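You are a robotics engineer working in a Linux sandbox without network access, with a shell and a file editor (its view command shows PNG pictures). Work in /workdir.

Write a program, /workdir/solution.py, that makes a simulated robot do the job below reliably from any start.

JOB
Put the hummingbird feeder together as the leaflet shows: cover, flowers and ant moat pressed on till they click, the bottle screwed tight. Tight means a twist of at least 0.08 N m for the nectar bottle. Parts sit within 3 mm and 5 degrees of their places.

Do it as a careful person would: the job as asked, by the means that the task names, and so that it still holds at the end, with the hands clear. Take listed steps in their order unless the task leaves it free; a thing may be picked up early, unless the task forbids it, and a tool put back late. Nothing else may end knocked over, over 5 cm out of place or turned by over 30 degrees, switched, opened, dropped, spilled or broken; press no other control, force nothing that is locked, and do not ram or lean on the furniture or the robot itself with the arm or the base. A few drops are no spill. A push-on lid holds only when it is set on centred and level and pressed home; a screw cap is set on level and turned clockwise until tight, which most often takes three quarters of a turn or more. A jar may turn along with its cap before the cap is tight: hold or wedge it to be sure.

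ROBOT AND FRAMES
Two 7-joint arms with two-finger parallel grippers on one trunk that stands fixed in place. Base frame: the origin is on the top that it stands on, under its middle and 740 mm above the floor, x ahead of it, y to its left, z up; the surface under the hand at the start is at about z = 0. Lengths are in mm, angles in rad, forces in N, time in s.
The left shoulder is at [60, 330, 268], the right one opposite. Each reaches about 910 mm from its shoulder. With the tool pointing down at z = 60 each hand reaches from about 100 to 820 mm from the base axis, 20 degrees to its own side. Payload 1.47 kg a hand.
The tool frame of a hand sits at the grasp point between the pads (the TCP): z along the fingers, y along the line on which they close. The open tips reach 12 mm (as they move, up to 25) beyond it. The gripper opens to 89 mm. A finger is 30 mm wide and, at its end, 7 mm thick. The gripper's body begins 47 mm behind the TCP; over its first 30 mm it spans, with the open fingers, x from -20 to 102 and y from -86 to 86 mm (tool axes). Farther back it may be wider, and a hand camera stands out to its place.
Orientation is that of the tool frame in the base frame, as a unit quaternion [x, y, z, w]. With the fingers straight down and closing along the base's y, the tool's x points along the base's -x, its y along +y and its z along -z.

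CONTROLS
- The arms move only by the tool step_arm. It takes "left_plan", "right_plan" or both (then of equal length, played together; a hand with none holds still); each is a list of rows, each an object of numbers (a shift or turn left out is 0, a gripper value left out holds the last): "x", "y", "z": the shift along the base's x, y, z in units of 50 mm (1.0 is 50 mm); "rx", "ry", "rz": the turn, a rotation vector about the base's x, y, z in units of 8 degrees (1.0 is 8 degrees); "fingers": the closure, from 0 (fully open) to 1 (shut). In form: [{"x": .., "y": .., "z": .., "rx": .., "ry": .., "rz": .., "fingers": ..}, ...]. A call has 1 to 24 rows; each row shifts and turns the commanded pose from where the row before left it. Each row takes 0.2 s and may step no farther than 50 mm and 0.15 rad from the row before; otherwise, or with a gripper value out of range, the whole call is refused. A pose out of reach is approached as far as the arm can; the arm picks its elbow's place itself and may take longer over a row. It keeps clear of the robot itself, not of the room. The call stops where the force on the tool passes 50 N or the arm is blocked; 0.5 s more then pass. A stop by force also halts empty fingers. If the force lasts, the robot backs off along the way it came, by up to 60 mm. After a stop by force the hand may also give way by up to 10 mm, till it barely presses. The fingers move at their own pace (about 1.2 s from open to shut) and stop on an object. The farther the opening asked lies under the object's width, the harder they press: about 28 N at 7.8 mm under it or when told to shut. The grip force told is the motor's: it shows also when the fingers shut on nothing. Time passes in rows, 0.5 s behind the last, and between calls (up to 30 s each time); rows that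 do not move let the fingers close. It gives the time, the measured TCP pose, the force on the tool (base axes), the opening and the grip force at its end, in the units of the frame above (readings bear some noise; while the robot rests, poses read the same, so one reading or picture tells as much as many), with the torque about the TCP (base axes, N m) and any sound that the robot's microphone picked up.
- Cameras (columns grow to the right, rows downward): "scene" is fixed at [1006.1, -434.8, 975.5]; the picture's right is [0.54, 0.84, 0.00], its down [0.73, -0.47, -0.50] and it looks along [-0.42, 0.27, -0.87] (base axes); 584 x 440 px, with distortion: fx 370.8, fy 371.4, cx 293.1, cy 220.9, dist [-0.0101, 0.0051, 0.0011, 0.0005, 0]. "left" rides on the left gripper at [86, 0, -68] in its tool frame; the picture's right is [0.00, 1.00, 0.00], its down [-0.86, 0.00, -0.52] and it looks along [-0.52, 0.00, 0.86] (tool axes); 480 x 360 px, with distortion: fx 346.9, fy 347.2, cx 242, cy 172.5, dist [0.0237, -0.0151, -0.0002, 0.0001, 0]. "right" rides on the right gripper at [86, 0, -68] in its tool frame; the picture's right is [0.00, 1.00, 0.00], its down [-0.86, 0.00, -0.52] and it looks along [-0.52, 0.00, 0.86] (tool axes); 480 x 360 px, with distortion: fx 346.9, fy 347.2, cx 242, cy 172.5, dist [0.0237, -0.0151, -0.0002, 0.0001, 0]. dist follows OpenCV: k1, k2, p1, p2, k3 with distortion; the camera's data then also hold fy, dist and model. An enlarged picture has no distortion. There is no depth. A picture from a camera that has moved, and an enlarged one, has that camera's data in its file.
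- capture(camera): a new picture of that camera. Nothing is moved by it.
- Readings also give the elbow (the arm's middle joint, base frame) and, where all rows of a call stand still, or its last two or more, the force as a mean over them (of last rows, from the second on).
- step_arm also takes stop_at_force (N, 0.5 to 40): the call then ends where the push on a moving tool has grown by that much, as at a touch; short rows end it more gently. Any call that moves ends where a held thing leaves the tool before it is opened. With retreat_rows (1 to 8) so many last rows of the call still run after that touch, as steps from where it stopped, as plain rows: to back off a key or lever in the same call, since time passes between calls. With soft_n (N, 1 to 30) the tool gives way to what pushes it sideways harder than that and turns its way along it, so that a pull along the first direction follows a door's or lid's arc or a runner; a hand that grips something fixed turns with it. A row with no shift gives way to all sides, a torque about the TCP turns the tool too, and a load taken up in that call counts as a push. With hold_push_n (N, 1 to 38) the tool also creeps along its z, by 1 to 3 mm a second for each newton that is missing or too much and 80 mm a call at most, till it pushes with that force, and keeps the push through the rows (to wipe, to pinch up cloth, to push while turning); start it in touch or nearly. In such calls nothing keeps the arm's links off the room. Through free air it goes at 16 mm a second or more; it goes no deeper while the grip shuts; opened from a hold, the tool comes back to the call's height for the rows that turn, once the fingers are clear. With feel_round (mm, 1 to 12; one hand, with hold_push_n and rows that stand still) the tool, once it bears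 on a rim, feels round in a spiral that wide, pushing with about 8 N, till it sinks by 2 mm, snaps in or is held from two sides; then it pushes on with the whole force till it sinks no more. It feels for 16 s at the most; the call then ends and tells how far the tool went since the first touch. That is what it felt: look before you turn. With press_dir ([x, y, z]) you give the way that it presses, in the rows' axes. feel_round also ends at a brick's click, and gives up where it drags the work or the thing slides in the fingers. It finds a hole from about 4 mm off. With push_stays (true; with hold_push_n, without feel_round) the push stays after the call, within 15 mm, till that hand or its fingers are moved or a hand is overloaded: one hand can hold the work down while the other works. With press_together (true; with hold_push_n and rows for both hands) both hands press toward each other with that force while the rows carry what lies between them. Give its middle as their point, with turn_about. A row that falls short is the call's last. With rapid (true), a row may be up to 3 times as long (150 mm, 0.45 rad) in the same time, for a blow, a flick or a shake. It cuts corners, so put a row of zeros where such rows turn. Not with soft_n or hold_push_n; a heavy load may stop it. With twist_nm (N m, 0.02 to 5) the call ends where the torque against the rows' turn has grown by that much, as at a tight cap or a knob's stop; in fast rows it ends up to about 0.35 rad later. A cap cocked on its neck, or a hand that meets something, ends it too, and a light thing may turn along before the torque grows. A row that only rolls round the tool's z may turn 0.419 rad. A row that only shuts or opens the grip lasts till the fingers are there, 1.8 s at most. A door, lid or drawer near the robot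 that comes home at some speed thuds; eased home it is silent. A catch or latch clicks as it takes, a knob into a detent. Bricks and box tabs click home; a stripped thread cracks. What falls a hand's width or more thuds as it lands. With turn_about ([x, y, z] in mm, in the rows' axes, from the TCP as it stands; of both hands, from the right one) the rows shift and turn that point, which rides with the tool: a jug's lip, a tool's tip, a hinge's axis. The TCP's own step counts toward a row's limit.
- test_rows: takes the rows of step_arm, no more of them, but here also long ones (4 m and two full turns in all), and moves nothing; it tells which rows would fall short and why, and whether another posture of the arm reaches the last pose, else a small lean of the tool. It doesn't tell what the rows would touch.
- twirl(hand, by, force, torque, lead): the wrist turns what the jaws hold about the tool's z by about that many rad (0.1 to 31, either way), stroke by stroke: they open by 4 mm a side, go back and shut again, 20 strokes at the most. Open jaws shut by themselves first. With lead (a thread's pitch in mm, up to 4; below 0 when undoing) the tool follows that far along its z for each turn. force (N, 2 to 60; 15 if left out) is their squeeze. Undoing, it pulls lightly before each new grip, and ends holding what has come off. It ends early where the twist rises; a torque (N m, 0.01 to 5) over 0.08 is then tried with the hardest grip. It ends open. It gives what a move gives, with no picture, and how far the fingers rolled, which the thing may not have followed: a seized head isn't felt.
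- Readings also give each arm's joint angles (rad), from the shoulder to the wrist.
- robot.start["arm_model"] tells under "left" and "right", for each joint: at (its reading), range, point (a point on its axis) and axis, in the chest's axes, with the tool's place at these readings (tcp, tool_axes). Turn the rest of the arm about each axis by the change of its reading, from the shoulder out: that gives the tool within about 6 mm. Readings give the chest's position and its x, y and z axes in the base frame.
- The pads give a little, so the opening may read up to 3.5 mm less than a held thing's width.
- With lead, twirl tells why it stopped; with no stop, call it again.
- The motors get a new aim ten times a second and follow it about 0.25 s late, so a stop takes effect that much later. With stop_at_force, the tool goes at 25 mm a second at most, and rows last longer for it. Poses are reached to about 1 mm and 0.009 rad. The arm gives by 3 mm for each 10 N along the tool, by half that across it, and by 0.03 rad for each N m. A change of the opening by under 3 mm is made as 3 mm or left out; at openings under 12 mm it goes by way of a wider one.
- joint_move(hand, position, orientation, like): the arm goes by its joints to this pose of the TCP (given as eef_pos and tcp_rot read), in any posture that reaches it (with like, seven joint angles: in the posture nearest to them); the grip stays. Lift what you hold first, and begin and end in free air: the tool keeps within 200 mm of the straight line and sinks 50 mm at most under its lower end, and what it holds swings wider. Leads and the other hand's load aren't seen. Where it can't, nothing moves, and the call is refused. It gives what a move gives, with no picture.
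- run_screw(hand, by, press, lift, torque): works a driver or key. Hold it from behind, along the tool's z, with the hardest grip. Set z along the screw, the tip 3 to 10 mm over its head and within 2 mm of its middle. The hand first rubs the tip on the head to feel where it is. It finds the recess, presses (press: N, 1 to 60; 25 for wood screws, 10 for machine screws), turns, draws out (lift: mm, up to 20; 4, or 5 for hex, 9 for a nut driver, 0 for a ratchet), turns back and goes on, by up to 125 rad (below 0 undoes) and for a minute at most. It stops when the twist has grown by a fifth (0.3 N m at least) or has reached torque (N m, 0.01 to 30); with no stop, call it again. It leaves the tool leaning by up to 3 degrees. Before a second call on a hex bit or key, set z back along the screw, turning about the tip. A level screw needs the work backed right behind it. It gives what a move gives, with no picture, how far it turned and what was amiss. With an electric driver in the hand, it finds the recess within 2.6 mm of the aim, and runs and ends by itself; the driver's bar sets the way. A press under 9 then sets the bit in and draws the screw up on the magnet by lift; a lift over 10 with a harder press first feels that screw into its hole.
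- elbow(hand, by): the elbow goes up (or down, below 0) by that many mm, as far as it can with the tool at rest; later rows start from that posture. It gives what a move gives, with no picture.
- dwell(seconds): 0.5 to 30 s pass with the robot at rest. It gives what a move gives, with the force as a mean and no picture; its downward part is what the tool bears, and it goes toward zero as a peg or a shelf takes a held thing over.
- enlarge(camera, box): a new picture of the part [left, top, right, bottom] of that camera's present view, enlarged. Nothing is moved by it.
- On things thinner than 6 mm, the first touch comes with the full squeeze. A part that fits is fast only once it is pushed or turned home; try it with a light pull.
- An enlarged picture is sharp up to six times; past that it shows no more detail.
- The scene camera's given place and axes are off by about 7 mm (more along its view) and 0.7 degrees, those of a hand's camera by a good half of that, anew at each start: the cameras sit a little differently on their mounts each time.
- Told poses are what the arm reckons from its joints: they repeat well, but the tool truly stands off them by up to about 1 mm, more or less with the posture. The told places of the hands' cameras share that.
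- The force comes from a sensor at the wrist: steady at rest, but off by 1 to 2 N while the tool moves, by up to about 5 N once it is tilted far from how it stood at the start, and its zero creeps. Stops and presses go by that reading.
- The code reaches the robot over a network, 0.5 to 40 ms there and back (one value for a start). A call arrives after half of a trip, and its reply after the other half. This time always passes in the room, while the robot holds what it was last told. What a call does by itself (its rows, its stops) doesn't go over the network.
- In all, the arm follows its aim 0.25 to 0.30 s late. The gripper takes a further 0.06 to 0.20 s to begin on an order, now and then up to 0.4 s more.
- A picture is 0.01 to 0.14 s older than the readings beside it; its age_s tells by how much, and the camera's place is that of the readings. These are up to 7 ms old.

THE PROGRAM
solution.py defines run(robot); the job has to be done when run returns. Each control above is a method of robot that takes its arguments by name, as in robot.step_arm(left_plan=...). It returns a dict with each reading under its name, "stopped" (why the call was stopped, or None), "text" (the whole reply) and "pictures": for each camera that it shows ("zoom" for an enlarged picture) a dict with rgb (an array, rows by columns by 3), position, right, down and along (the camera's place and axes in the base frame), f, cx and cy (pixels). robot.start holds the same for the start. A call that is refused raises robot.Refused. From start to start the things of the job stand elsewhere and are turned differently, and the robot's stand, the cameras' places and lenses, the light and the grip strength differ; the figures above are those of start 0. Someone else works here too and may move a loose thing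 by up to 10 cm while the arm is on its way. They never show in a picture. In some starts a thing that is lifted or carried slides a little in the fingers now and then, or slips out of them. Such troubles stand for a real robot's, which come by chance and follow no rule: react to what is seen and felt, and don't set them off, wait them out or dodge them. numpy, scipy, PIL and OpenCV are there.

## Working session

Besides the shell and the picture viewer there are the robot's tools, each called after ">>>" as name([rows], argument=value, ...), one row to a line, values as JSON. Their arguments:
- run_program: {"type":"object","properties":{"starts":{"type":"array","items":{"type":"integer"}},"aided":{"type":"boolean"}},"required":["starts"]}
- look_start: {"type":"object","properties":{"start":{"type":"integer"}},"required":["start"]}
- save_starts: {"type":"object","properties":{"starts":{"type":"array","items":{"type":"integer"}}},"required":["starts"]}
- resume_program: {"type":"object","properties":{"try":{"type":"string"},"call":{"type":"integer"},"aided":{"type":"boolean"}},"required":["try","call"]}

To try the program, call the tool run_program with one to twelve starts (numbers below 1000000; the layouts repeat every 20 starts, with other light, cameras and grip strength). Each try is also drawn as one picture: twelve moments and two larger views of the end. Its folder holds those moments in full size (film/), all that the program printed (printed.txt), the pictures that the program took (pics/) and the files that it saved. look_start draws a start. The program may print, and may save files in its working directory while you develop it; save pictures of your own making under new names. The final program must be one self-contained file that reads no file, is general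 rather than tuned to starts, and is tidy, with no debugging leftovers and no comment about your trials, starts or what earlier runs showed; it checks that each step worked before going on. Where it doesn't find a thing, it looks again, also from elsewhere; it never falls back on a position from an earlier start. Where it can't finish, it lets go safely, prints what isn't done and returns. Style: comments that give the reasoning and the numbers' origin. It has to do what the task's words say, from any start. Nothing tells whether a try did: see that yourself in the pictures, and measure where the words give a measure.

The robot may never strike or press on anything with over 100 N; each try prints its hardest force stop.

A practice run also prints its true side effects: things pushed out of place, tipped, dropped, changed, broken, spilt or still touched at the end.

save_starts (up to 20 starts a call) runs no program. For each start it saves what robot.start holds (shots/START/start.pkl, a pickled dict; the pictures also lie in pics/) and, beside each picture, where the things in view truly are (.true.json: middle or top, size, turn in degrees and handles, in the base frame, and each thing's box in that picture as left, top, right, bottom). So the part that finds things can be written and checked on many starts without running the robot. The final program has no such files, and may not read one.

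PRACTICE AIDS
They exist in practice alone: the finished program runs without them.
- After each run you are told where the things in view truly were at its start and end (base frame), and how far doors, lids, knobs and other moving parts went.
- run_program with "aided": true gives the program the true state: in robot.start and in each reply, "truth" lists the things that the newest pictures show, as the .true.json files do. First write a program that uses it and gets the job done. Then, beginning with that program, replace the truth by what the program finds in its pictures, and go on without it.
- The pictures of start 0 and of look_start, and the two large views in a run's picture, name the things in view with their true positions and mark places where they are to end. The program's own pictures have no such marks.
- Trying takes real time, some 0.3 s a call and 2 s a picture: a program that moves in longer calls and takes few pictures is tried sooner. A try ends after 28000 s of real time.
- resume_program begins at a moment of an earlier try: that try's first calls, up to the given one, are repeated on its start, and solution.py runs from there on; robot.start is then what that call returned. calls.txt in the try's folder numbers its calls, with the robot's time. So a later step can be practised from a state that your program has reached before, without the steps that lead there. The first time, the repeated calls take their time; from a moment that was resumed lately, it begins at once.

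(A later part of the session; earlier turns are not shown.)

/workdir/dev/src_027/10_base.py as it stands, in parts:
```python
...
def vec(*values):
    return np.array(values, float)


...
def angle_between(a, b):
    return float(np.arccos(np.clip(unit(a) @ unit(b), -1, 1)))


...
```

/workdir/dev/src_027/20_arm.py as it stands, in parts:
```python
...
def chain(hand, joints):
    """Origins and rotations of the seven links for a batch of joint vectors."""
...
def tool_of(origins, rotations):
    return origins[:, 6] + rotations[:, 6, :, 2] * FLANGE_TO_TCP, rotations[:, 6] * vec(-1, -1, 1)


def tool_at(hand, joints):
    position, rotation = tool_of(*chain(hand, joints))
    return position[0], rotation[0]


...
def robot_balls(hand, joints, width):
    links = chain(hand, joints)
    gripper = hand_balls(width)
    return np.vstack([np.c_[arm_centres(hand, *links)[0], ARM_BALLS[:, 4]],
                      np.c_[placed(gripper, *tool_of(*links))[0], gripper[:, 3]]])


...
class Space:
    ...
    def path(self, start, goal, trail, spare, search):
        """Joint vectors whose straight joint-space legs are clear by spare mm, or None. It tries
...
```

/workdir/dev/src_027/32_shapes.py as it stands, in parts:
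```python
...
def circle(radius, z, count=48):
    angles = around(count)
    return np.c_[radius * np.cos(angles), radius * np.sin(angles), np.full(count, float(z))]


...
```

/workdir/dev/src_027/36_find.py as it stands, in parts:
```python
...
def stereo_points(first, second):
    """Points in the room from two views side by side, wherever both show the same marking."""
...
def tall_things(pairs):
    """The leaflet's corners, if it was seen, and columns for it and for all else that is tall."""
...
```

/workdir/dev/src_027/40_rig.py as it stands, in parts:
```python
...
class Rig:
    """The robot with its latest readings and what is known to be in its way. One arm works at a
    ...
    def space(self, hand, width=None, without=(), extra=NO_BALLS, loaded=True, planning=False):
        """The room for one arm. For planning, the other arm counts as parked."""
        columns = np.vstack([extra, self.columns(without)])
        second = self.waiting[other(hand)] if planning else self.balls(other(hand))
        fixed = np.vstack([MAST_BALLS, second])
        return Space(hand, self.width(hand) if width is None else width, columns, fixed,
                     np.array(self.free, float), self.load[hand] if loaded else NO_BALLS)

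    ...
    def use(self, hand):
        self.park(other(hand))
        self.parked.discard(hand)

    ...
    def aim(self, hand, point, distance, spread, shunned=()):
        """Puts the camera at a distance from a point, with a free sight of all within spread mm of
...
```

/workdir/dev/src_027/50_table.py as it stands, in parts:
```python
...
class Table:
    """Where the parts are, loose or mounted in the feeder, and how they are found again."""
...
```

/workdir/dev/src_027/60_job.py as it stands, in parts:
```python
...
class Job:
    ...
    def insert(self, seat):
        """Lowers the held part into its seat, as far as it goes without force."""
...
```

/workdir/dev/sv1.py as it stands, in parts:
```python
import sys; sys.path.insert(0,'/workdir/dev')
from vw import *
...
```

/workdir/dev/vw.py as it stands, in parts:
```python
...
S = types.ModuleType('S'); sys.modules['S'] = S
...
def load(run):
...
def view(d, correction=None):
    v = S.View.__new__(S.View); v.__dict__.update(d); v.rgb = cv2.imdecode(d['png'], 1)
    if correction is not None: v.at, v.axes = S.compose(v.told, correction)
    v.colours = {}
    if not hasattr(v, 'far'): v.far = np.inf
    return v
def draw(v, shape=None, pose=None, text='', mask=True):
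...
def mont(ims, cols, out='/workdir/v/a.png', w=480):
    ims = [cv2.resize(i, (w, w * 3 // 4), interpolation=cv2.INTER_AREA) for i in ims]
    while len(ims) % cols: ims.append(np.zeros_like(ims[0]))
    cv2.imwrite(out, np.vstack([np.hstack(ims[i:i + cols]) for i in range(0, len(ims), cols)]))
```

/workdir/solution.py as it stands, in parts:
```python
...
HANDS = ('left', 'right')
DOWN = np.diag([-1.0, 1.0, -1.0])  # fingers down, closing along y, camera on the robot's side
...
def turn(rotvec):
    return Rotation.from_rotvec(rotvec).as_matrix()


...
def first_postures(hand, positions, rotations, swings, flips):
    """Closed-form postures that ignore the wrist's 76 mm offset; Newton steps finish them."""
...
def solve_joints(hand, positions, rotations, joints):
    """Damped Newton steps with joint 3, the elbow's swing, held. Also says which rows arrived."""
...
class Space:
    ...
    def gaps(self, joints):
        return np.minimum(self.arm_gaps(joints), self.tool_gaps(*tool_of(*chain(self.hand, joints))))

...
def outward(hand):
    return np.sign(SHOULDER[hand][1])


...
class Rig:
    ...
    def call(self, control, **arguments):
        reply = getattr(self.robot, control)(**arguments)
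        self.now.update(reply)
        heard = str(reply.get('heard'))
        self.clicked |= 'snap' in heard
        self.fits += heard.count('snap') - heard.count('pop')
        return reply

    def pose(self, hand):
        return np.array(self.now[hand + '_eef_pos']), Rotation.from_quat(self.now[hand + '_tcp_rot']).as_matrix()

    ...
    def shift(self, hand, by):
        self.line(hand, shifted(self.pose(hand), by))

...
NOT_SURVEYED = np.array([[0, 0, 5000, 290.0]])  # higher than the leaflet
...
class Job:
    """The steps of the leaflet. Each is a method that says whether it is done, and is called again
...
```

View /workdir/v/a.png

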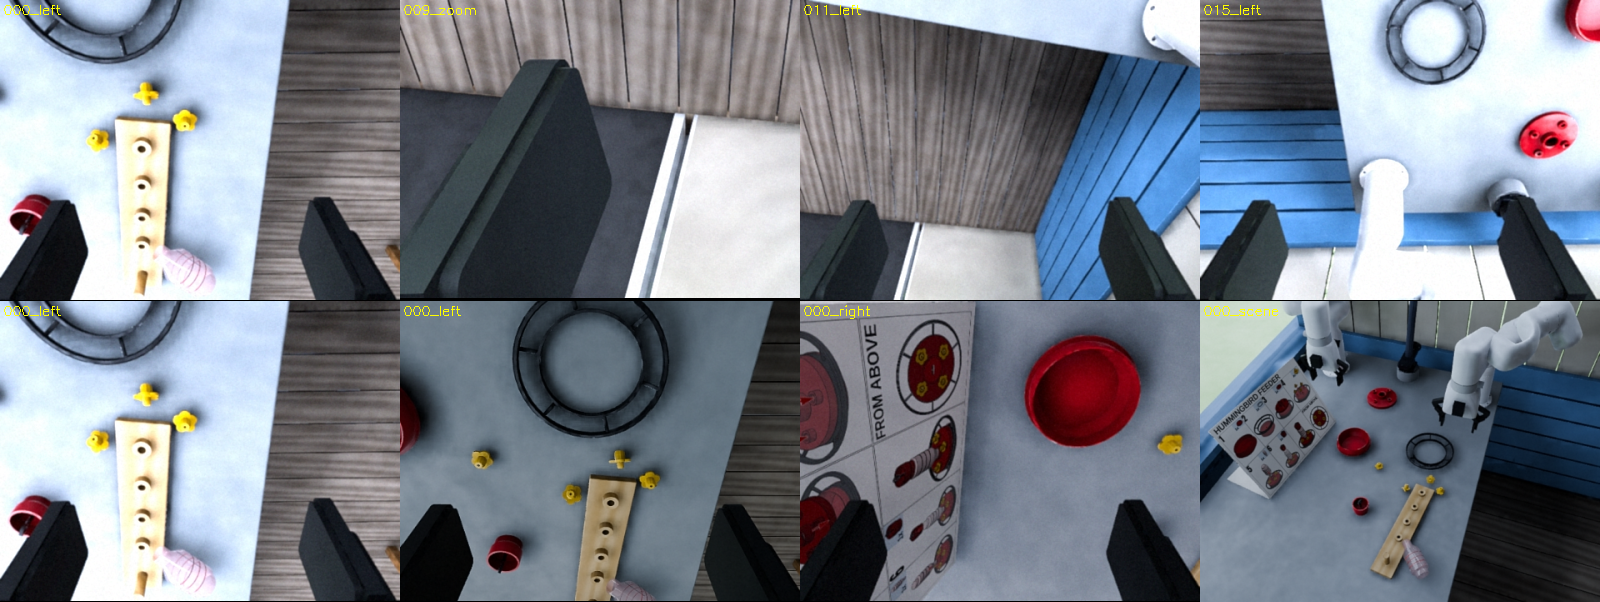

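```bash
cd /workdir; cat > /tmp/e2.py <<'E'
import sys,glob; sys.path.insert(0,'/workdir/dev')
from vw import *
from scipy.optimize import least_squares
V,F=load('027_start28')
def joints(d,hand):
    b=d['balls'][hand][:24,:3]; best=None
    rng=np.random.default_rng(0)
    for _ in range(30):
        r=least_squares(lambda q:np.r_[(S.robot_balls(hand,q,89)[:24,:3]-b).ravel(),(S.robot_balls(hand,q,89)[24:27,:3]-d['balls'][hand][24:27,:3]).ravel()],rng.uniform(S.JOINT_LOW,S.JOINT_HIGH),bounds=(S.JOINT_LOW-.2,S.JOINT_HIGH+.2))
        if r.cost<1: return r.x
for i in (66,67,68,70,72):
    d=V[i]; q=joints(d,'right'); b=d['balls']['right']
    print(i,q,'min x',(b[:,0]-b[:,3]).min().round(),b[(b[:,0]-b[:,3]).argmin()],'min y',(b[:,1]-b[:,3]).min().round(),b[(b[:,1]-b[:,3]).argmin()])
ids=[i for i,d in V.items() if d['t']<60 and d['far']==np.inf and abs(d['focal'][0]-347)<15][:16]
vs=[view(V[i]) for i in ids]
pts=np.vstack([S.stereo_points(*p) for p in zip(vs[::2],vs[1::2])])
import matplotlib; matplotlib.use('Agg'); import matplotlib.pyplot as plt
f,a=plt.subplots(1,2,figsize=(16,8)); m=pts[:,2]>30
a[0].scatter(pts[m,0],pts[m,1],c=pts[m,2],s=1,vmin=0,vmax=500); a[0].set_xlim(-500,1100); a[0].set_ylim(-900,700); a[0].grid()
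a[1].scatter(pts[m,1],pts[m,2],c=pts[m,0],s=1,vmin=-300,vmax=900); a[1].set_xlim(-900,700); a[1].grid()
plt.tight_layout(); plt.savefig('v/b.png',dpi=80)
mont([draw(view(V[i]),text=str(i)) for i in (66,67)]+[cv2.imread('runs/027_start28/film/10_271s.png')],3,w=530)
E
python3 /tmp/e2.py
```

```text
66 [ 0.78 -0.23  0.02  2.78  2.52 -0.84  2.33] min x -57.0 [  -3.72 -286.03  331.3    53.  ] min y -447.0 [ 102.55 -392.91  565.68   54.  ]
67 [ 0.79 -0.46  0.03  2.48  2.92 -1.2   1.95] min x -68.0 [ -18.2  -331.1   379.95   50.  ] min y -494.0 [  56.03 -440.47  554.64   54.  ]
68 [ 0.79 -0.46  0.03  2.48  2.92 -1.2   1.96] min x -68.0 [ -18.21 -330.87  379.95   50.  ] min y -494.0 [  55.73 -440.12  554.77   54.  ]
70 [ 0.79 -0.47  0.03  2.48  2.92 -1.19  1.95] min x -69.0 [ -18.76 -331.26  379.56   50.  ] min y -495.0 [  54.12 -441.27  554.3    54.  ]
72 [ 0.79 -0.46  0.03  2.48  2.92 -1.2   1.96] min x -68.0 [ -17.89 -330.39  380.17   50.  ] min y -493.0 [  56.34 -439.03  555.19   54.  ]Traceback (most recent call last):
  File "/tmp/e2.py", line 17, in <module>
    import matplotlib; matplotlib.use('Agg'); import matplotlib.pyplot as plt
    ^^^^^^^^^^^^^^^^^
ModuleNotFoundError: No module named 'matplotlib'
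```

```bash
cd /workdir; cat dev/fake.py; cat dev/fall.sh
```

```text
# dry run on a kinematic stand-in with oracle vision: python3 fake.py 0,1,2 [seed] [-v]
import os; os.environ['OMP_NUM_THREADS']='1'; os.environ['OPENBLAS_NUM_THREADS']='1'
from data import *
import time, json, traceback
LAY=pickle.load(open('/workdir/dev/layouts.pkl','rb')); V='-v' in sys.argv
class Dummy:
    def __init__(s): s.tool=None
    def shows(s,p): return np.ones(len(p))
    def pixels_per_mm(s,p): return 1
class Fake:
    class Refused(Exception): pass
    def __init__(s,i,seed):
        s.start=pickle.load(open(f'/workdir/shots/{i}/start.pkl','rb')); rng=s.rng=np.random.default_rng(seed*100+i)
        s.q={h:np.array(s.start[h+'_joint angles']) for h in HANDS}; s.w={h:89. for h in HANDS}; s.t=0; s.n=0; s.pics=0; s.things=[]; s.ev=[]; s.turned=0; s.carried=None
        for name,c,size,yaw,tilt in LAY[i]:
            c=np.array(c,float)
            if 'leaflet' in name:
                if i==3:
                    f='/workdir/dev/tall3.pkl'
                    if not os.path.exists(f):
                        D=load('006_start3')[3]; C=corrections(D); W=[mk(v,C[v['camera']]) for v in D['views'] if v['tag'][:4]=='pair' and v['camera']!='scene']
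                        pickle.dump(REAL_TALL(list(zip(W[::2],W[1::2]))),open(f,'wb'))
                    s.tall=pickle.load(open(f,'rb')); continue
                a=heading(yaw); b=np.cross(Z,a); b=b*np.sign(b@(c-np.r_[LAY[i][0][1]])); c[2]=0
                co=np.array([c-215*a-100*b,c+215*a-100*b,c+215*a+75*b+270*Z,c-215*a+75*b+270*Z]); s.tall=co,leaflet_columns(co); continue
            k=[k for k in KINDS if k in name or k[:6] in name][0]; K=KINDS[k]
            if k=='bottle': R=leaning(np.pi/2,[yaw+np.pi*(seed%2)])[0]
            elif tilt: R=leaning(np.radians(tilt),[rng.uniform(0,6.3)])[0]
            else: R=turn(yaw*Z)
            s.things.append([K,K.shape.standing(R,c,12 if k=='flower' and c[2]>20 else 0),None])
        while sum(t[0].name=='flower' for t in s.things)<4:
            c=np.array([t[1][0] for t in s.things if t[0].name=='flower'][0])+np.r_[rng.uniform(-120,120,2),0]; c[2]=0
            if ball_gaps(c[None,None],0,np.vstack([t[0].shape.columns(t[1])[:,[0,1,3,2]]*(1,1,0,1) for t in s.things]+[[(0,0,0,60),(60,330,0,70),(60,-330,0,70)]]))[0]>17:
                s.things.append([KINDS['flower'],FLOWER.standing(leaning(rng.choice([0,.72,2.16]),[rng.uniform(0,6.3)])[0],c),None])
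        if not any(t[0].name=='moat' for t in s.things): s.things.append([KINDS['moat'],(vec(250,0,0),np.eye(3)),None]); s.ev.append('(moat made up)')
    def true(s,part):
        for t in s.things:
            if t[2] is part: return t
        for t in s.things:
            if t[2] is None and t[0] is part.kind: t[2]=part; return t
    def rep(s,**kw):
        r=dict(dict(stopped=None,text='',time_s=round(s.t,1)),**kw); s.n+=1
        for h in HANDS:
            p,R=tool_at(h,s.q[h]); r.update({h+'_eef_pos':p,h+'_tcp_rot':Rotation.from_matrix(R).as_quat(),h+'_joint angles':s.q[h],h+'_gripper_width':s.w[h],h+'_force':[0,0,0],h+'_wrist_torque':[0,0,.2*(s.turned>13 and s.w[h]<60)]})
        return r
    def dwell(s,seconds): s.t+=seconds; return s.rep(left_force=[0,0,0],right_force=[0,0,0])
    def joint_move(s,hand,position,orientation,like): s.t+=1+abs(s.q[hand]-like).max(); s.q[hand]=np.array(like); return s.rep()
    def step_arm(s,**kw):
        job=s.job; heard=None; stopped=None
        stack=[x[0].f_code.co_name for x in traceback.walk_stack(sys._getframe())]
        if 'press' in stack:
            k=[k for k in kw if 'plan' in k][0]; s.t+=.8; down=kw[k][0]['z']<0; s.pushes=(getattr(s,'pushes',0)+1)*down
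            return s.rep(heard='snap' if s.pushes==5 and not (s.carried and s.carried[0][0].name=='moat') else None)
        if 'nudge' in stack and kw.get('stop_at_force')==8:
            k=[k for k in kw if 'plan' in k][0]; t=s.true(sys._getframe(5).f_locals['flower']); by=sum(vec(r['x'],r['y'],0) for r in kw[k])*50*7/8; t[1]=shifted(t[1],by); s.ev.append('NUDGE')
        if 'shove' in stack and kw.get('stop_at_force')==8: s.ev.append('SHOVE')
        if 'stop_at_force' in kw and sys._getframe(4).f_code.co_name=='tamp':
            k=[k for k in kw if 'plan' in k][0]; kw[k]=kw[k]+[{'z':.1}]
        for h in HANDS:
            for row in kw.get(h+'_plan',[]):
                if 'fingers' in row:
                    w=89*(1-row['fingers']); p,R=tool_at(h,s.q[h])
                    if w<1:
                        t=min(s.things,key=lambda t:min([length(compose(t[1],g)[0]-p) for G in t[0].grips for g in G.poses]+[999]))
                        d,G=min([(length(compose(t[1],g)[0]-p),G.width) for G in t[0].grips for g in G.poses])
                        if job.table.bottle in job.table.mounted and job.table.bottle not in job.home: w=54
                        elif d<2: w=G; s.carried=(t,compose(invert((p,R)),t[1]))
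                    elif s.carried:
                        t,rel=s.carried; s.carried=None; pose=compose((p,R),rel)
                        if t[2] not in job.table.mounted:
                            tl=tilt_of(pose)
                            if t[0].name=='flower' and tl>.1: pose=FLOWER.standing(leaning(.72 if tl<1.5 else 2.16,[azimuth(-pose[1][:,2])])[0],FLOWER.middle(pose))
                            else: pose=t[0].shape.standing(pose[1],t[0].shape.middle(pose))
                        t[1]=pose
                    s.t+=abs(s.w[h]-w)/74+.2; s.w[h]=w; continue
                g=lambda *k:np.array([row.get(x,0) for x in k],float)
                p,R=tool_at(h,s.q[h]); p=p+50*g('x','y','z'); R=turn(np.radians(8*g('rx','ry','rz')))@R
                q,ok=solve_joints(h,p[None],R[None],s.q[h][None])
                if not ok[0] and (abs(tool_at(h,q[0])[0]-p).max()>1 or abs(q[0]-s.q[h]).max()>1): s.ev.append('SHORT')
                else: s.q[h]=q[0]
                s.t+=max(.2,length(g('x','y','z'))*2*('stop_at_force' in kw))
                if 'hold_push_n' in kw and 'rz' in row:
                    s.turned-=np.radians(8*row['rz'])
                    if s.turned>13 and 'twist_nm' in kw: stopped='twist'; break
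        s.t+=.5; return s.rep(heard=heard,stopped=stopped)
REAL_TALL=S.tall_things
def patch(f):
    def pic(*a): f.pics+=1; return Dummy()
    S.Rig.capture=S.Rig.close_up=pic; S.Rig.calibrate=lambda *a:None
    S.tall_things=lambda pairs:f.tall
    def spot(self,views,parts,bounds=None):
        for p in parts:
            t=f.true(p)
            if t: c=p.shape.middle(t[1]); self.guess(p,c+np.r_[f.rng.normal(0,4,2),0],t[1][1] if p.name in('board','bottle') else np.eye(3)); self.standing_room.append(c[:2])
    S.Table.spot=spot
    S.Table.refine_board=lambda self,*a:self.note(self.board,f.true(self.board)[1],1)
    def see(self,part,hand): f.pics+=1; self.note(part,part.pose if part in self.mounted else f.true(part)[1],1); return True
    S.Table.identify=S.Table.confirm=see
    S.Table.track=lambda self,*a:bool(pic())
    S.Job.look_in_hand=lambda self:pic() and 1.
    def plan(self,part,targets):
        t0=time.process_time(); r=PLAN(self,part,targets); dt=time.process_time()-t0
        if r: g=r[1]; f.ev.append(f"{part.name[:3]}{'>' if r[2].seat is not None else '~'}{r[0][0]}{np.degrees(angle_between(-g.poses[0][1][:,2],Z)):.0f}"+(f'/{r[2].tilt}'+'R'*(g.cost>=4) if r[2].seat is None else '')+(f'[{dt:.0f}s]' if dt>3 else ''))
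        else: f.ev.append(f'{part.name[:3]}X'+(f'[{dt:.0f}s]' if dt>3 else ''))
        return r
    S.Job.plan=plan; S.print=lambda *a:f.ev.append('"'+' '.join(map(str,a))+'"')
PLAN=S.Job.plan
if __name__=='__main__':
  for i in (range(20) if sys.argv[1]=='all' else map(int,sys.argv[1].split(','))):
    f=Fake(i,int(sys.argv[2])); patch(f); t0=time.process_time(); f.job=S.Job(f)
    try: f.job.run()
    except Exception: traceback.print_exc()
    ev=[e for k,e in enumerate(f.ev) if e not in f.ev[:k] or 'flo' in e[:3] and 'X' not in e]
    print(i,f't={f.t:.0f} calls={f.n} pics={f.pics} cpu={time.process_time()-t0:.0f} site={f.job.table.frame[0][:2].round()}',*ev,flush=True)
#!/bin/bash
# fall.sh seed: the fake on all layouts
cd /workdir/dev; python3 -c "import data"; (timeout 570 python3 fake.py 0,1,2,3,4,5,6,7,8,9 $1 > /tmp/a.txt 2>&1 &) ; sleep 2; timeout 560 python3 fake.py 10,11,12,13,14,15,16,17,18,19 $1 > /tmp/b.txt 2>&1; while pgrep -f "fake.py 0,1" >/dev/null; do sleep 1; done; cat /tmp/a.txt /tmp/b.txt | sed 's/"The feeder is assembled."/OK/; s/calls=[0-9]* pics=[0-9]* //' | cut -c1-330
```

```bash
cd /workdir; cat >> dev/vw.py <<'E'
def joints_of(d,hand):
    from scipy.optimize import least_squares
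    rng=np.random.default_rng(0)
    for _ in range(60):
        r=least_squares(lambda q:(S.robot_balls(hand,q,89)[:27,:3]-d['balls'][hand][:27,:3]).ravel(),rng.uniform(S.JOINT_LOW,S.JOINT_HIGH),bounds=(S.JOINT_LOW-.2,S.JOINT_HIGH+.2))
        if r.cost<1: return r.x
def survey_views(V):
    return [view(d) for i,d in V.items() if d['t']<70 and d['far']==np.inf and abs(d['focal'][0]-347)<15][:16]
E
cat > /tmp/e2.py <<'E'
import sys,glob,pickle; sys.path.insert(0,'/workdir/dev')
from vw import *
V,F=load('027_start28')
vs=survey_views(V); pairs=list(zip(vs[::2],vs[1::2]))
class R:
    class Refused(Exception): pass
    start=pickle.load(open('shots/28/start.pkl','rb'))
    def joint_move(s,hand,position,orientation,like):
        a=rig.joints(hand); b=np.array(like); print('leg',b,np.array(position))
        for u in np.linspace(0,1,11):
            B=S.robot_balls(hand,a+u*(b-a),89); p,Rr=S.tool_at(hand,a+u*(b-a)); k=B[:24]
            print('   ',p.round(),round(np.degrees(S.angle_between(Rr[:,2],-S.Z))),'minx',(k[:,0]-k[:,3]).min().round(),'miny',(k[:,1]-k[:,3]).min().round(),k[(k[:,1]-k[:,3]).argmin()].round())
        return {'stopped':None,hand+'_joint angles':b}
rig=S.Rig(R()); T=S.Table(rig)
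for h in S.HANDS:
    q=joints_of(V[67],h); rig.now[h+'_joint angles']=q; p,Rr=S.tool_at(h,q); rig.now[h+'_eef_pos']=p; rig.now[h+'_tcp_rot']=S.Rotation.from_matrix(Rr).as_quat()
T.leaflet,rig.obstacles['tall']=S.tall_things(pairs); rig.parked={'left'}
for p in ((474,-66),(418,222),(198,-58),(546,258),(578,302)): rig.free.append((*p,150))
print(rig.space('right').fence.round())
side=-view(V[67]).axes[:,2]; print(side)
rig.aim('right',S.vec(306,-402,0),400,100,[side])
pts=np.vstack([S.stereo_points(*p) for p in pairs]); pts=pts[pts[:,2]>30]
im=np.zeros((800,1600,3),'u1')
for p in pts:
    c=cv2.applyColorMap(np.array([[np.clip(p[2]/2,0,255)]],'u1'),2)[0,0].tolist()
    cv2.circle(im,(int((p[0]+500)/2),int((700-p[1])/2)),1,c,-1); cv2.circle(im,(800+int((p[1]+900)/2),int(780-p[2])),1,c,-1)
for x in range(-500,1100,100): cv2.putText(im,str(x),((x+500)//2,795),0,.35,(255,255,255)); cv2.putText(im,str(x-400),(800+(x+500)//2,795),0,.35,(255,255,255));cv2.putText(im,str(x-400),(0,(1100-x)//2),0,.35,(255,255,255))
cv2.imwrite('v/b.png',im)
E
python3 /tmp/e2.py
```

```text
[730. 800. 772. 650. 520. 472. 381. 261. 130. 261. 381. 472. 520. 630. 695. 693.]
[-0.35  0.6   0.71]
leg [-1.16 -0.53  0.5   1.54  0.08  2.28  2.44] [ 264.2  -402.    517.08]
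    [ 216. -247.  241.] 13 minx -68.0 miny -494.0 [  56. -440.  555.   54.]
    [ 361. -240.  283.] 34 minx -73.0 miny -489.0 [  34. -435.  556.   54.]
    [ 476. -241.  379.] 58 minx -82.0 miny -479.0 [  14. -425.  557.   54.]
    [ 542. -238.  495.] 78 minx -87.0 miny -465.0 [  -3. -411.  558.   54.]
    [ 563. -221.  591.] 88 minx -88.0 miny -448.0 [ -17. -394.  559.   54.]
    [ 556. -198.  638.] 86 minx -85.0 miny -429.0 [ -27. -375.  559.   54.]
    [ 537. -190.  630.] 73 minx -86.0 miny -408.0 [ -32. -354.  560.   54.]
    [ 509. -218.  585.] 53 minx -87.0 miny -407.0 [ 298. -360.  660.   47.]
    [ 458. -281.  535.] 30 minx -83.0 miny -432.0 [ 280. -385.  701.   47.]
    [ 373. -356.  507.] 7 minx -74.0 miny -444.0 [ 258. -397.  742.   47.]
    [ 264. -402.  517.] 16 minx -62.0 miny -451.0 [ 332. -402.  760.   49.]
leg [-0.99 -0.81  0.5   2.39  0.19  1.71  2.48] [ 264.2  -402.    297.08]
    [ 264. -402.  517.] 16 minx -62.0 miny -451.0 [ 332. -402.  760.   49.]
    [ 270. -402.  498.] 16 minx -67.0 miny -451.0 [ 338. -402.  740.   49.]
    [ 274. -402.  478.] 16 minx -71.0 miny -450.0 [ 343. -401.  720.   49.]
    [ 277. -401.  457.] 16 minx -76.0 miny -450.0 [ 346. -401.  699.   49.]
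    [ 279. -401.  435.] 16 minx -81.0 miny -450.0 [ 348. -401.  678.   49.]
    [ 280. -401.  413.] 16 minx -86.0 miny -450.0 [ 349. -401.  655.   49.]
    [ 279. -401.  391.] 16 minx -91.0 miny -450.0 [ 348. -401.  633.   49.]
    [ 277. -401.  368.] 16 minx -97.0 miny -450.0 [ 346. -401.  610.   49.]
    [ 274. -401.  344.] 16 minx -103.0 miny -450.0 [ 343. -401.  587.   49.]
    [ 270. -401.  321.] 16 minx -108.0 miny -450.0 [ 338. -401.  563.   49.]
    [ 264. -402.  297.] 16 minx -114.0 miny -451.0 [ 332. -402.  540.   49.]
```

View /workdir/v/b.png

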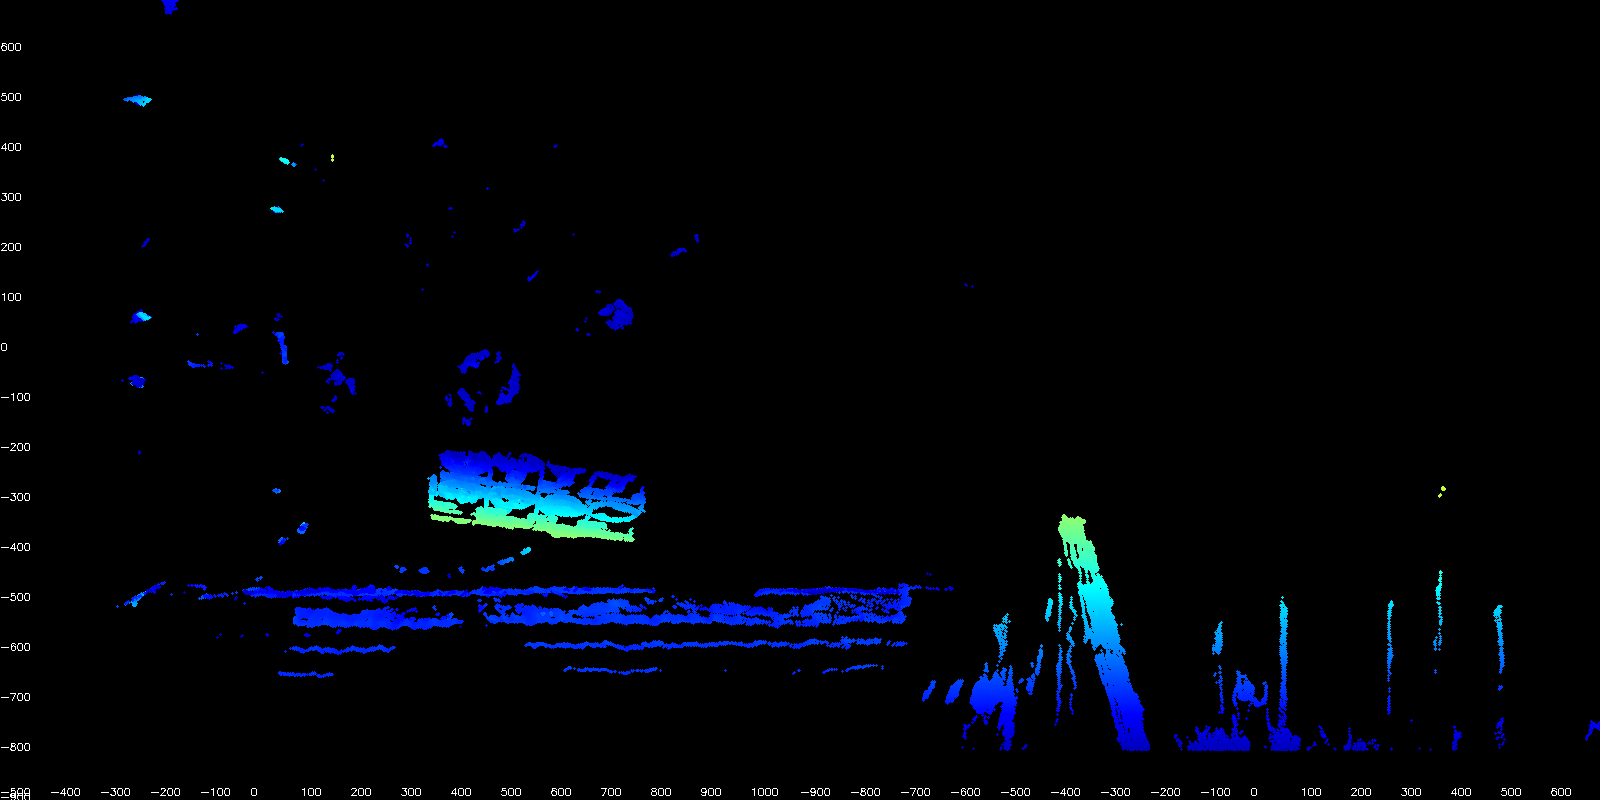

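```bash
cd /workdir
cat build.sh; cat > exp/e13.py <<'E'


def run(robot):
    import pickle
    job = Job(robot); rig = job.rig; out = []
    for hand in HANDS:
        h = rig.pose(hand)[0][2]
        if h < 325: rig.shift(hand, (330 - h) * Z)
    rig.obstacles['tall'] = NOT_SURVEYED
    rng = np.random.default_rng(int(abs(robot.start['left_eef_pos'][0]) * 10))
    hand = HANDS[rng.integers(2)]; rig.use(hand); space = rig.space(hand)
    while len(out) < 45:
        at = vec(rng.uniform(120, 600), rng.uniform(-100, 420) * outward(hand), rng.uniform(330, 520))
        R = turn(rng.uniform(0, 6.3) * Z) @ turn(rng.uniform(0, 0.7) * X) @ turn(rng.uniform(0, 6.3) * Z) @ DOWN
        q = first_postures(hand, at[None], R[None], np.array([rng.choice([0, 0, .5, -.5])]), np.array([rng.choice([1., 1., -1.])]))
        q, ok = solve_joints(hand, at[None], R[None], q)
        if not ok[0]: continue
        a, b = rig.joints(hand), q[0]
        line = np.linspace(a, b, 40); gaps = space.gaps(line)
        if gaps[:, 3:].min() < 5 or gaps[:, -1].min() < 15: continue
        t0 = rig.now['time_s']; why = None
        try:
            r = rig.call('joint_move', hand=hand, position=at.tolist(), like=b.tolist(), orientation=Rotation.from_matrix(R).as_quat().tolist())
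            why = r['stopped']; text = r['text']
        except robot.Refused as e: why = text = 'REFUSED ' + str(e)
        out.append(dict(hand=hand, a=a, b=b, end=rig.joints(hand), dt=rig.now['time_s'] - t0, why=why, gap=gaps[2].min(), text=text))
        pickle.dump(out, open('legs.pkl', 'wb'))
E
./build.sh exp/e13.py; python3 -m py_compile solution.py
```

```text
#!/bin/bash
# build.sh [extra.py ...]: solution.py = src/*.py + extras
cd /workdir && cat src/*.py "$@" > solution.py && python3 -m py_compile solution.py
```

>>> run_program(starts=[0,1,2,5,9,14], aided=true)

```text
start 0: the program ran to its end; ended at 171 s after 48 calls; force stops 0; side effects: none; picture: runs/029_start0/film.png
truly, at the start (base frame, mm): feeder basin middle [432.0, -124.0, 20.0], turned -155.0 degrees; perch ring middle [656.0, -168.0, 10.0], turned -83.0 degrees; feeder cover middle [872.0, -249.0, 15.0], turned -59.0 degrees; plastic flower middle [-26.0, -193.0, 13.0], turned 152.0 degrees; plastic flower middle [145.0, -29.0, 13.0], turned -149.0 degrees; plastic flower middle [255.0, -51.0, 11.0], turned -11.0 degrees; nectar bottle middle [43.0, -188.0, 29.0], turned -134.0 degrees; ant moat middle [253.0, 2.0, 28.0], turned -83.0 degrees; feeder leaflet middle [459.0, 313.0, 133.0], turned -4.0 degrees; drying board middle [153.0, -109.0, 28.0], turned 0.0 degrees
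truly, at the end (base frame, mm): feeder basin middle [432.0, -124.0, 20.0], turned -155.0 degrees; perch ring middle [656.0, -168.0, 10.0], turned -83.0 degrees; feeder cover middle [872.0, -249.0, 15.0], turned -59.0 degrees; plastic flower middle [145.0, -29.0, 13.0], turned -149.0 degrees; plastic flower middle [273.0, -170.0, 13.0], turned 105.0 degrees; plastic flower middle [255.0, -51.0, 11.0], turned -11.0 degrees; nectar bottle middle [43.0, -188.0, 29.0], turned -134.0 degrees; ant moat middle [253.0, 2.0, 28.0], turned -83.0 degrees

start 1: the program ran to its end; ended at 148 s after 49 calls; force stops 0; side effects: none; picture: runs/029_start1/film.png
truly, at the start (base frame, mm): feeder basin middle [450.0, -144.0, 20.0], turned -85.0 degrees; perch ring middle [681.0, -142.0, 10.0], turned -8.0 degrees; feeder cover middle [869.0, -12.0, 15.0], turned -95.0 degrees; plastic flower middle [237.0, 52.0, 13.0], turned -54.0 degrees; plastic flower middle [361.0, 3.0, 13.0], turned -84.0 degrees; plastic flower middle [-7.0, -131.0, 25.0], turned -68.0 degrees; plastic flower middle [144.0, -121.0, 25.0], turned 65.0 degrees; nectar bottle middle [203.0, -191.0, 27.0], turned 17.0 degrees; ant moat middle [137.0, 71.0, 28.0], turned 46.0 degrees; feeder leaflet middle [513.0, 271.0, 133.0], turned -19.0 degrees; drying board middle [153.0, -110.0, 28.0], turned 0.0 degrees
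truly, at the end (base frame, mm): feeder basin middle [450.0, -144.0, 20.0], turned -85.0 degrees; perch ring middle [681.0, -142.0, 10.0], turned -8.0 degrees; feeder cover middle [869.0, -12.0, 15.0], turned -95.0 degrees; plastic flower middle [237.0, 52.0, 13.0], turned -54.0 degrees; plastic flower middle [361.0, 3.0, 13.0], turned -84.0 degrees; plastic flower middle [-7.0, -131.0, 25.0], turned -68.0 degrees; plastic flower middle [144.0, -121.0, 25.0], turned 65.0 degrees; nectar bottle middle [203.0, -191.0, 27.0], turned 17.0 degrees; ant moat middle [137.0, 71.0, 28.0], turned 46.0 degrees; feeder leaflet middle [513.0, 271.0, 133.0], turned -19.0 degrees

start 2: the program ran to its end; ended at 150 s after 49 calls; force stops 0; side effects: none; picture: runs/029_start2/film.png
truly, at the start (base frame, mm): feeder basin middle [194.0, 195.0, 20.0], turned 179.0 degrees; perch ring middle [386.0, 60.0, 10.0], turned -92.0 degrees; feeder cover middle [304.0, -222.0, 15.0], turned 177.0 degrees; plastic flower middle [394.0, 522.0, 13.0], turned -31.0 degrees; plastic flower middle [166.0, 563.0, 25.0], turned -167.0 degrees; plastic flower middle [383.0, 381.0, 13.0], turned -4.0 degrees; nectar bottle middle [349.0, 444.0, 27.0], turned -8.0 degrees; ant moat middle [415.0, 321.0, 28.0], turned -177.0 degrees; feeder leaflet middle [614.0, 249.0, 133.0], turned -93.0 degrees; drying board middle [194.0, 539.0, 28.0], turned -85.0 degrees
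truly, at the end (base frame, mm): feeder basin middle [194.0, 195.0, 20.0], turned 179.0 degrees; perch ring middle [386.0, 60.0, 10.0], turned -92.0 degrees; feeder cover middle [304.0, -222.0, 15.0], turned 177.0 degrees; plastic flower middle [394.0, 522.0, 13.0], turned -31.0 degrees; plastic flower middle [166.0, 563.0, 25.0], turned -167.0 degrees; plastic flower middle [383.0, 381.0, 13.0], turned -4.0 degrees; nectar bottle middle [349.0, 444.0, 27.0], turned -8.0 degrees; ant moat middle [415.0, 321.0, 28.0], turned -177.0 degrees

start 5: the program ran to its end; ended at 151 s after 47 calls; force stops 0; side effects: none; picture: runs/029_start5/film.png
truly, at the start (base frame, mm): feeder basin middle [206.0, 207.0, 20.0], turned -147.0 degrees; perch ring middle [304.0, -34.0, 10.0], turned 49.0 degrees; feeder cover middle [297.0, -250.0, 15.0], turned 0.0 degrees; plastic flower middle [143.0, 449.0, 25.0], turned -84.0 degrees; plastic flower middle [340.0, 297.0, 13.0], turned 176.0 degrees; plastic flower middle [316.0, 514.0, 13.0], turned 106.0 degrees; plastic flower middle [122.0, 586.0, 13.0], turned 38.0 degrees; nectar bottle middle [365.0, 421.0, 27.0], turned 91.0 degrees; ant moat middle [355.0, 202.0, 28.0], turned 147.0 degrees; feeder leaflet middle [632.0, 180.0, 133.0], turned -102.0 degrees; drying board middle [175.0, 502.0, 28.0], turned -93.0 degrees
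truly, at the end (base frame, mm): feeder basin middle [206.0, 207.0, 20.0], turned -147.0 degrees; perch ring middle [304.0, -34.0, 10.0], turned 49.0 degrees; feeder cover middle [297.0, -250.0, 15.0], turned 0.0 degrees; plastic flower middle [143.0, 449.0, 25.0], turned -84.0 degrees; plastic flower middle [340.0, 297.0, 13.0], turned 176.0 degrees; plastic flower middle [316.0, 514.0, 13.0], turned 106.0 degrees; plastic flower middle [122.0, 586.0, 13.0], turned 38.0 degrees; nectar bottle middle [365.0, 421.0, 27.0], turned 91.0 degrees; ant moat middle [355.0, 202.0, 28.0], turned 147.0 degrees

start 9: the program ran to its end; ended at 167 s after 47 calls; force stops 0; side effects: none; picture: runs/029_start9/film.png
truly, at the start (base frame, mm): feeder basin middle [217.0, 215.0, 20.0], turned 0.0 degrees; perch ring middle [282.0, -2.0, 10.0], turned 70.0 degrees; feeder cover middle [307.0, -255.0, 15.0], turned -122.0 degrees; plastic flower middle [148.0, 486.0, 13.0], turned -60.0 degrees; plastic flower middle [174.0, 564.0, 13.0], turned -16.0 degrees; plastic flower middle [267.0, 424.0, 25.0], turned -110.0 degrees; plastic flower middle [300.0, 556.0, 13.0], turned -133.0 degrees; nectar bottle middle [370.0, 532.0, 27.0], turned 127.0 degrees; ant moat middle [340.0, 291.0, 28.0], turned 26.0 degrees; feeder leaflet middle [589.0, 123.0, 133.0], turned -75.0 degrees; drying board middle [240.0, 498.0, 28.0], turned -90.0 degrees
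truly, at the end (base frame, mm): feeder basin middle [217.0, 215.0, 20.0], turned 0.0 degrees; perch ring middle [282.0, -2.0, 10.0], turned 70.0 degrees; feeder cover middle [307.0, -255.0, 15.0], turned -122.0 degrees; plastic flower middle [148.0, 486.0, 13.0], turned -60.0 degrees; plastic flower middle [174.0, 564.0, 13.0], turned -16.0 degrees; plastic flower middle [267.0, 424.0, 25.0], turned -110.0 degrees; plastic flower middle [300.0, 556.0, 13.0], turned -133.0 degrees; nectar bottle middle [370.0, 532.0, 27.0], turned 127.0 degrees; ant moat middle [340.0, 291.0, 28.0], turned 26.0 degrees

start 14: the program ran to its end; ended at 162 s after 48 calls; force stops 0; side effects: none; picture: runs/029_start14/film.png
truly, at the start (base frame, mm): feeder basin middle [246.0, 232.0, 20.0], turned -74.0 degrees; perch ring middle [314.0, -7.0, 10.0], turned -106.0 degrees; feeder cover middle [345.0, -256.0, 15.0], turned -179.0 degrees; plastic flower middle [373.0, 494.0, 13.0], turned -162.0 degrees; plastic flower middle [291.0, 384.0, 25.0], turned -42.0 degrees; plastic flower middle [163.0, 692.0, 13.0], turned 60.0 degrees; plastic flower middle [416.0, 147.0, 13.0], turned 166.0 degrees; nectar bottle middle [176.0, 602.0, 27.0], turned 157.0 degrees; ant moat middle [386.0, 295.0, 28.0], turned 108.0 degrees; drying board middle [269.0, 516.0, 28.0], turned -92.0 degrees; feeder leaflet middle [626.0, 254.0, 133.0], turned -88.0 degrees
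truly, at the end (base frame, mm): feeder basin middle [246.0, 232.0, 20.0], turned -74.0 degrees; perch ring middle [314.0, -7.0, 10.0], turned -106.0 degrees; feeder cover middle [345.0, -256.0, 15.0], turned -179.0 degrees; plastic flower middle [373.0, 494.0, 13.0], turned -162.0 degrees; plastic flower middle [291.0, 384.0, 25.0], turned -42.0 degrees; plastic flower middle [163.0, 692.0, 13.0], turned 60.0 degrees; plastic flower middle [416.0, 147.0, 13.0], turned 166.0 degrees; nectar bottle middle [176.0, 602.0, 27.0], turned 157.0 degrees; ant moat middle [386.0, 295.0, 28.0], turned 108.0 degrees
```

```bash
cd /workdir; cat > /tmp/e3.py <<'E'
import sys,glob,pickle; sys.path.insert(0,'/workdir/dev')
from vw import *
L=[l for f in glob.glob('runs/029_*/legs.pkl') for l in pickle.load(open(f,'rb'))]
rows=[]
for l in L:
    P=S.tool_of(*S.chain(l['hand'],np.linspace(l['a'],l['b'],60)))[0]
    d=P[-1]-P[0]; u=np.clip((P-P[0])@d/(d@d),0,1); bulge=np.linalg.norm(P-P[0]-u[:,None]*d,axis=1).max(); sink=min(P[0,2],P[-1,2])-P[:,2].min()
    dq=np.abs(l['b']-l['a']); path=np.linalg.norm(np.diff(P,axis=0),axis=1)
    rows.append((bulge,sink,dq.max(),l['dt'],l['gap'],np.abs(l['end']-l['b']).max(),path.sum(),path.max()*59,dq.argmax(),l['why'] is not None))
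R=np.array(rows); np.set_printoptions(precision=2)
ok=(R[:,0]<150)&(R[:,1]<30)&(R[:,9]==0)
A=np.c_[R[:,2],np.ones(len(R))]; c=np.linalg.lstsq(A[ok],R[ok,3],rcond=None)[0]; print(c,ok.sum(),len(R))
res=R[:,3]-A@c
print('ok residuals',np.percentile(res[ok],[0,5,25,50,75,95,100]))
print('bulge sink dq dt gap enderr path speed joint refused | res')
for i in np.argsort(R[:,0]):
    if (ok[i] and (abs(res[i])>.25 or R[i,5]>.1)) or (not ok[i] and i%3==0): print(R[i],round(res[i],2))
print({l['why'][:250] for l in L if l['why']})
print({x for l in L for x in l['text'].split('\n') if not x.startswith(('left_', 'right_', 'chest', 'time_s', 'truth'))}.__repr__()[:1200])
E
python3 /tmp/e3.py
```

```text
[1.1  0.84] 243 270
ok residuals [-0.18 -0.12 -0.06 -0.02  0.02  0.14  0.75]
bulge sink dq dt gap enderr path speed joint refused | res
[  1.62   0.     1.19   2.1  164.12   0.12  90.29 100.08   6.     0.  ] -0.05
[  2.83   0.     2.1    3.2  176.94   0.11  89.73  94.01   6.     0.  ] 0.06
[  2.88   0.     4.59   5.9  174.01   0.11  68.51  82.08   6.     0.  ] 0.03
[  3.43   0.     4.49   5.8  132.68   0.12 116.68 127.27   6.     0.  ] 0.04
[  4.14   0.66   4.37   5.6  125.76   0.24  68.13  69.1    6.     0.  ] -0.03
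[  4.2    0.     1.97   2.9  181.51   0.44 124.45 130.87   6.     0.  ] -0.1
[  4.83   1.43   3.85   5.   177.73   0.29 144.13 147.08   6.     0.  ] -0.06
[  5.36   2.26   1.88   2.9  172.51   0.17 144.13 149.46   6.     0.  ] 0.0
[  6.71   0.     1.9    3.1  177.08   0.37 167.88 169.16   6.     0.  ] 0.18
[  7.     0.     2.78   3.9  134.22   0.12 115.68 122.8    6.     0.  ] 0.02
[  7.32   0.     0.6    1.5  185.08   0.16 173.   222.61   4.     0.  ] 0.01
[  7.77   0.     0.51   2.1  172.8    0.04 119.17 145.01   2.     0.  ] 0.7
[  8.33   0.     3.6    4.7  113.11   0.15 142.55 144.68   6.     0.  ] -0.08
[  8.63   2.51   0.49   1.4  175.96   0.16 185.6  207.67   0.     0.  ] 0.03
[  8.81   0.     1.49   2.3   82.33   0.15 145.26 167.02   6.     0.  ] -0.17
[  8.87   1.27   2.57   3.7  145.73   0.21 171.63 233.94   6.     0.  ] 0.04
[  9.13   0.     1.38   2.3  169.16   0.15 161.53 165.6    6.     0.  ] -0.05
[  9.27   0.     3.44   4.6   80.84   0.17 146.02 161.48   6.     0.  ] -0.01
[  9.56   0.     0.76   1.6  144.21   0.24 155.75 166.35   6.     0.  ] -0.08
[ 11.07   0.     1.08   2.   140.86   0.13 145.08 148.64   6.     0.  ] -0.02
[ 11.86   0.     1.85   2.9  113.87   0.15 192.97 195.89   6.     0.  ] 0.03
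[ 12.47   5.75   2.02   3.   114.24   0.2  143.73 153.61   6.     0.  ] -0.05
[ 14.78   0.     0.75   1.7  141.38   0.14 113.92 124.6    6.     0.  ] 0.04
[ 15.82   0.     1.03   2.7  101.29   0.11 278.33 315.72   5.     0.  ] 0.73
[ 17.77   0.11   2.53   3.6  157.85   0.16 209.05 371.17   6.     0.  ] -0.02
[ 18.9    1.71   1.     1.9  106.85   0.14 170.23 224.35   0.     0.  ] -0.04
[ 20.8    0.     1.01   1.9  139.31   0.12 248.38 264.87   6.     0.  ] -0.05
[ 21.51   0.     2.1    3.1   89.28   0.11 167.13 204.11   6.     0.  ] -0.04
[ 22.01   0.     3.64   4.8  168.83   0.11 248.4  288.5    6.     0.  ] -0.03
[ 28.22   0.     0.7    2.3   78.55   0.01 283.38 314.01   6.     0.  ] 0.7
[ 28.86  11.55   4.23   5.5  155.88   0.32 183.38 272.25   6.     0.  ] 0.03
[ 30.47   0.     2.66   3.7  168.47   0.1  336.94 345.58   6.     0.  ] -0.05
[ 32.73   0.     1.39   2.3  104.87   0.11 317.42 322.07   6.     0.  ] -0.07
[ 34.42   8.42   3.31   4.4  135.58   0.11 204.89 276.49   6.     0.  ] -0.07
[ 35.52   0.     4.02   5.3  118.06   0.15 346.87 369.84   6.     0.  ] 0.05
[ 36.59  10.96   3.15   4.3   99.46   0.25 319.35 331.46   6.     0.  ] 0.01
[ 39.42   0.     1.71   2.6  137.36   0.11 352.53 400.25   6.     0.  ] -0.11
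[ 40.04   0.     0.6    1.6  166.52   0.3  411.31 424.06   2.     0.  ] 0.1
[ 40.61   1.19   3.55   4.8  114.91   0.16 331.73 347.29   6.     0.  ] 0.07
[ 41.11   0.45   4.31   5.6  111.9    0.15 142.15 242.05   6.     0.  ] 0.03
[ 41.43   0.     1.4    2.2  122.92   0.3  381.19 402.98   0.     0.  ] -0.18
[ 42.49   0.     1.58   2.5  124.51   0.1  296.21 483.38   6.     0.  ] -0.08
[ 48.2    0.     1.04   2.7  165.69   0.02 297.82 423.43   0.     0.  ] 0.72
[ 50.15   1.38   0.96   1.8  114.23   0.45 391.9  521.5    0.     0.  ] -0.09
[ 51.48   1.66   3.14   4.3  152.56   0.15 205.81 307.77   6.     0.  ] 0.02
[ 59.76   0.     2.75   3.8   99.28   0.35 442.56 446.03   6.     0.  ] -0.05
[ 61.49   0.     1.23   2.9  164.46   0.03 444.42 462.29   6.     0.  ] 0.71
[ 61.53   0.     3.56   4.7  156.83   0.31 476.22 482.37   6.     0.  ] -0.04
[ 67.76   0.     2.34   3.3  171.79   0.1  476.6  496.39   0.     0.  ] -0.1
[ 70.83   2.86   2.29   4.1  141.01   0.13 480.33 545.15   6.     0.  ] 0.75
[ 72.98   0.     1.15   2.7  165.16   0.03 495.54 506.99   0.     0.  ] 0.6
[ 73.22   0.     2.08   3.8   71.78   0.24 451.63 635.74   6.     0.  ] 0.68
[ 92.42   0.     4.84   6.2  116.07   0.73 556.32 595.34   6.     0.  ] 0.06
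[ 157.61    4.76    3.89    5.    111.82    0.11  754.99 1172.99    6.      0.  ] -0.1
[ 330.53    0.      3.19    4.4    65.8     0.05  849.65 1151.7     5.      0.  ] 0.06
[ 332.72    0.      2.99    5.2   104.86    0.11  948.11 1082.79    5.      0.  ] 1.08
[ 375.61    1.      3.3     4.4    86.71    0.04  954.78 1527.8     4.      0.  ] -0.06
[ 377.01    0.      3.2     4.5    68.91    0.1  1102.47 1211.97    5.      0.  ] 0.15
[ 387.95    0.      4.06    7.     77.59    0.01 1009.18 1136.91    6.      0.  ] 1.71
[ 392.3     0.      2.97    4.6    91.36    0.14  964.41 1510.06    5.      0.  ] 0.51
[ 412.75    0.      3.54    4.7    82.05    0.01  930.6  1411.83    5.      0.  ] -0.02
[ 414.38    0.      3.78    0.     79.07    3.78 1015.83 1297.94    5.      1.  ] -4.98
[ 452.74    0.      4.      7.3    83.21    0.01 1344.73 1625.22    6.      0.  ] 2.08
{'REFUSED it found no way there; nothing moved'}
{'REFUSED it found no way there; nothing moved'}
```

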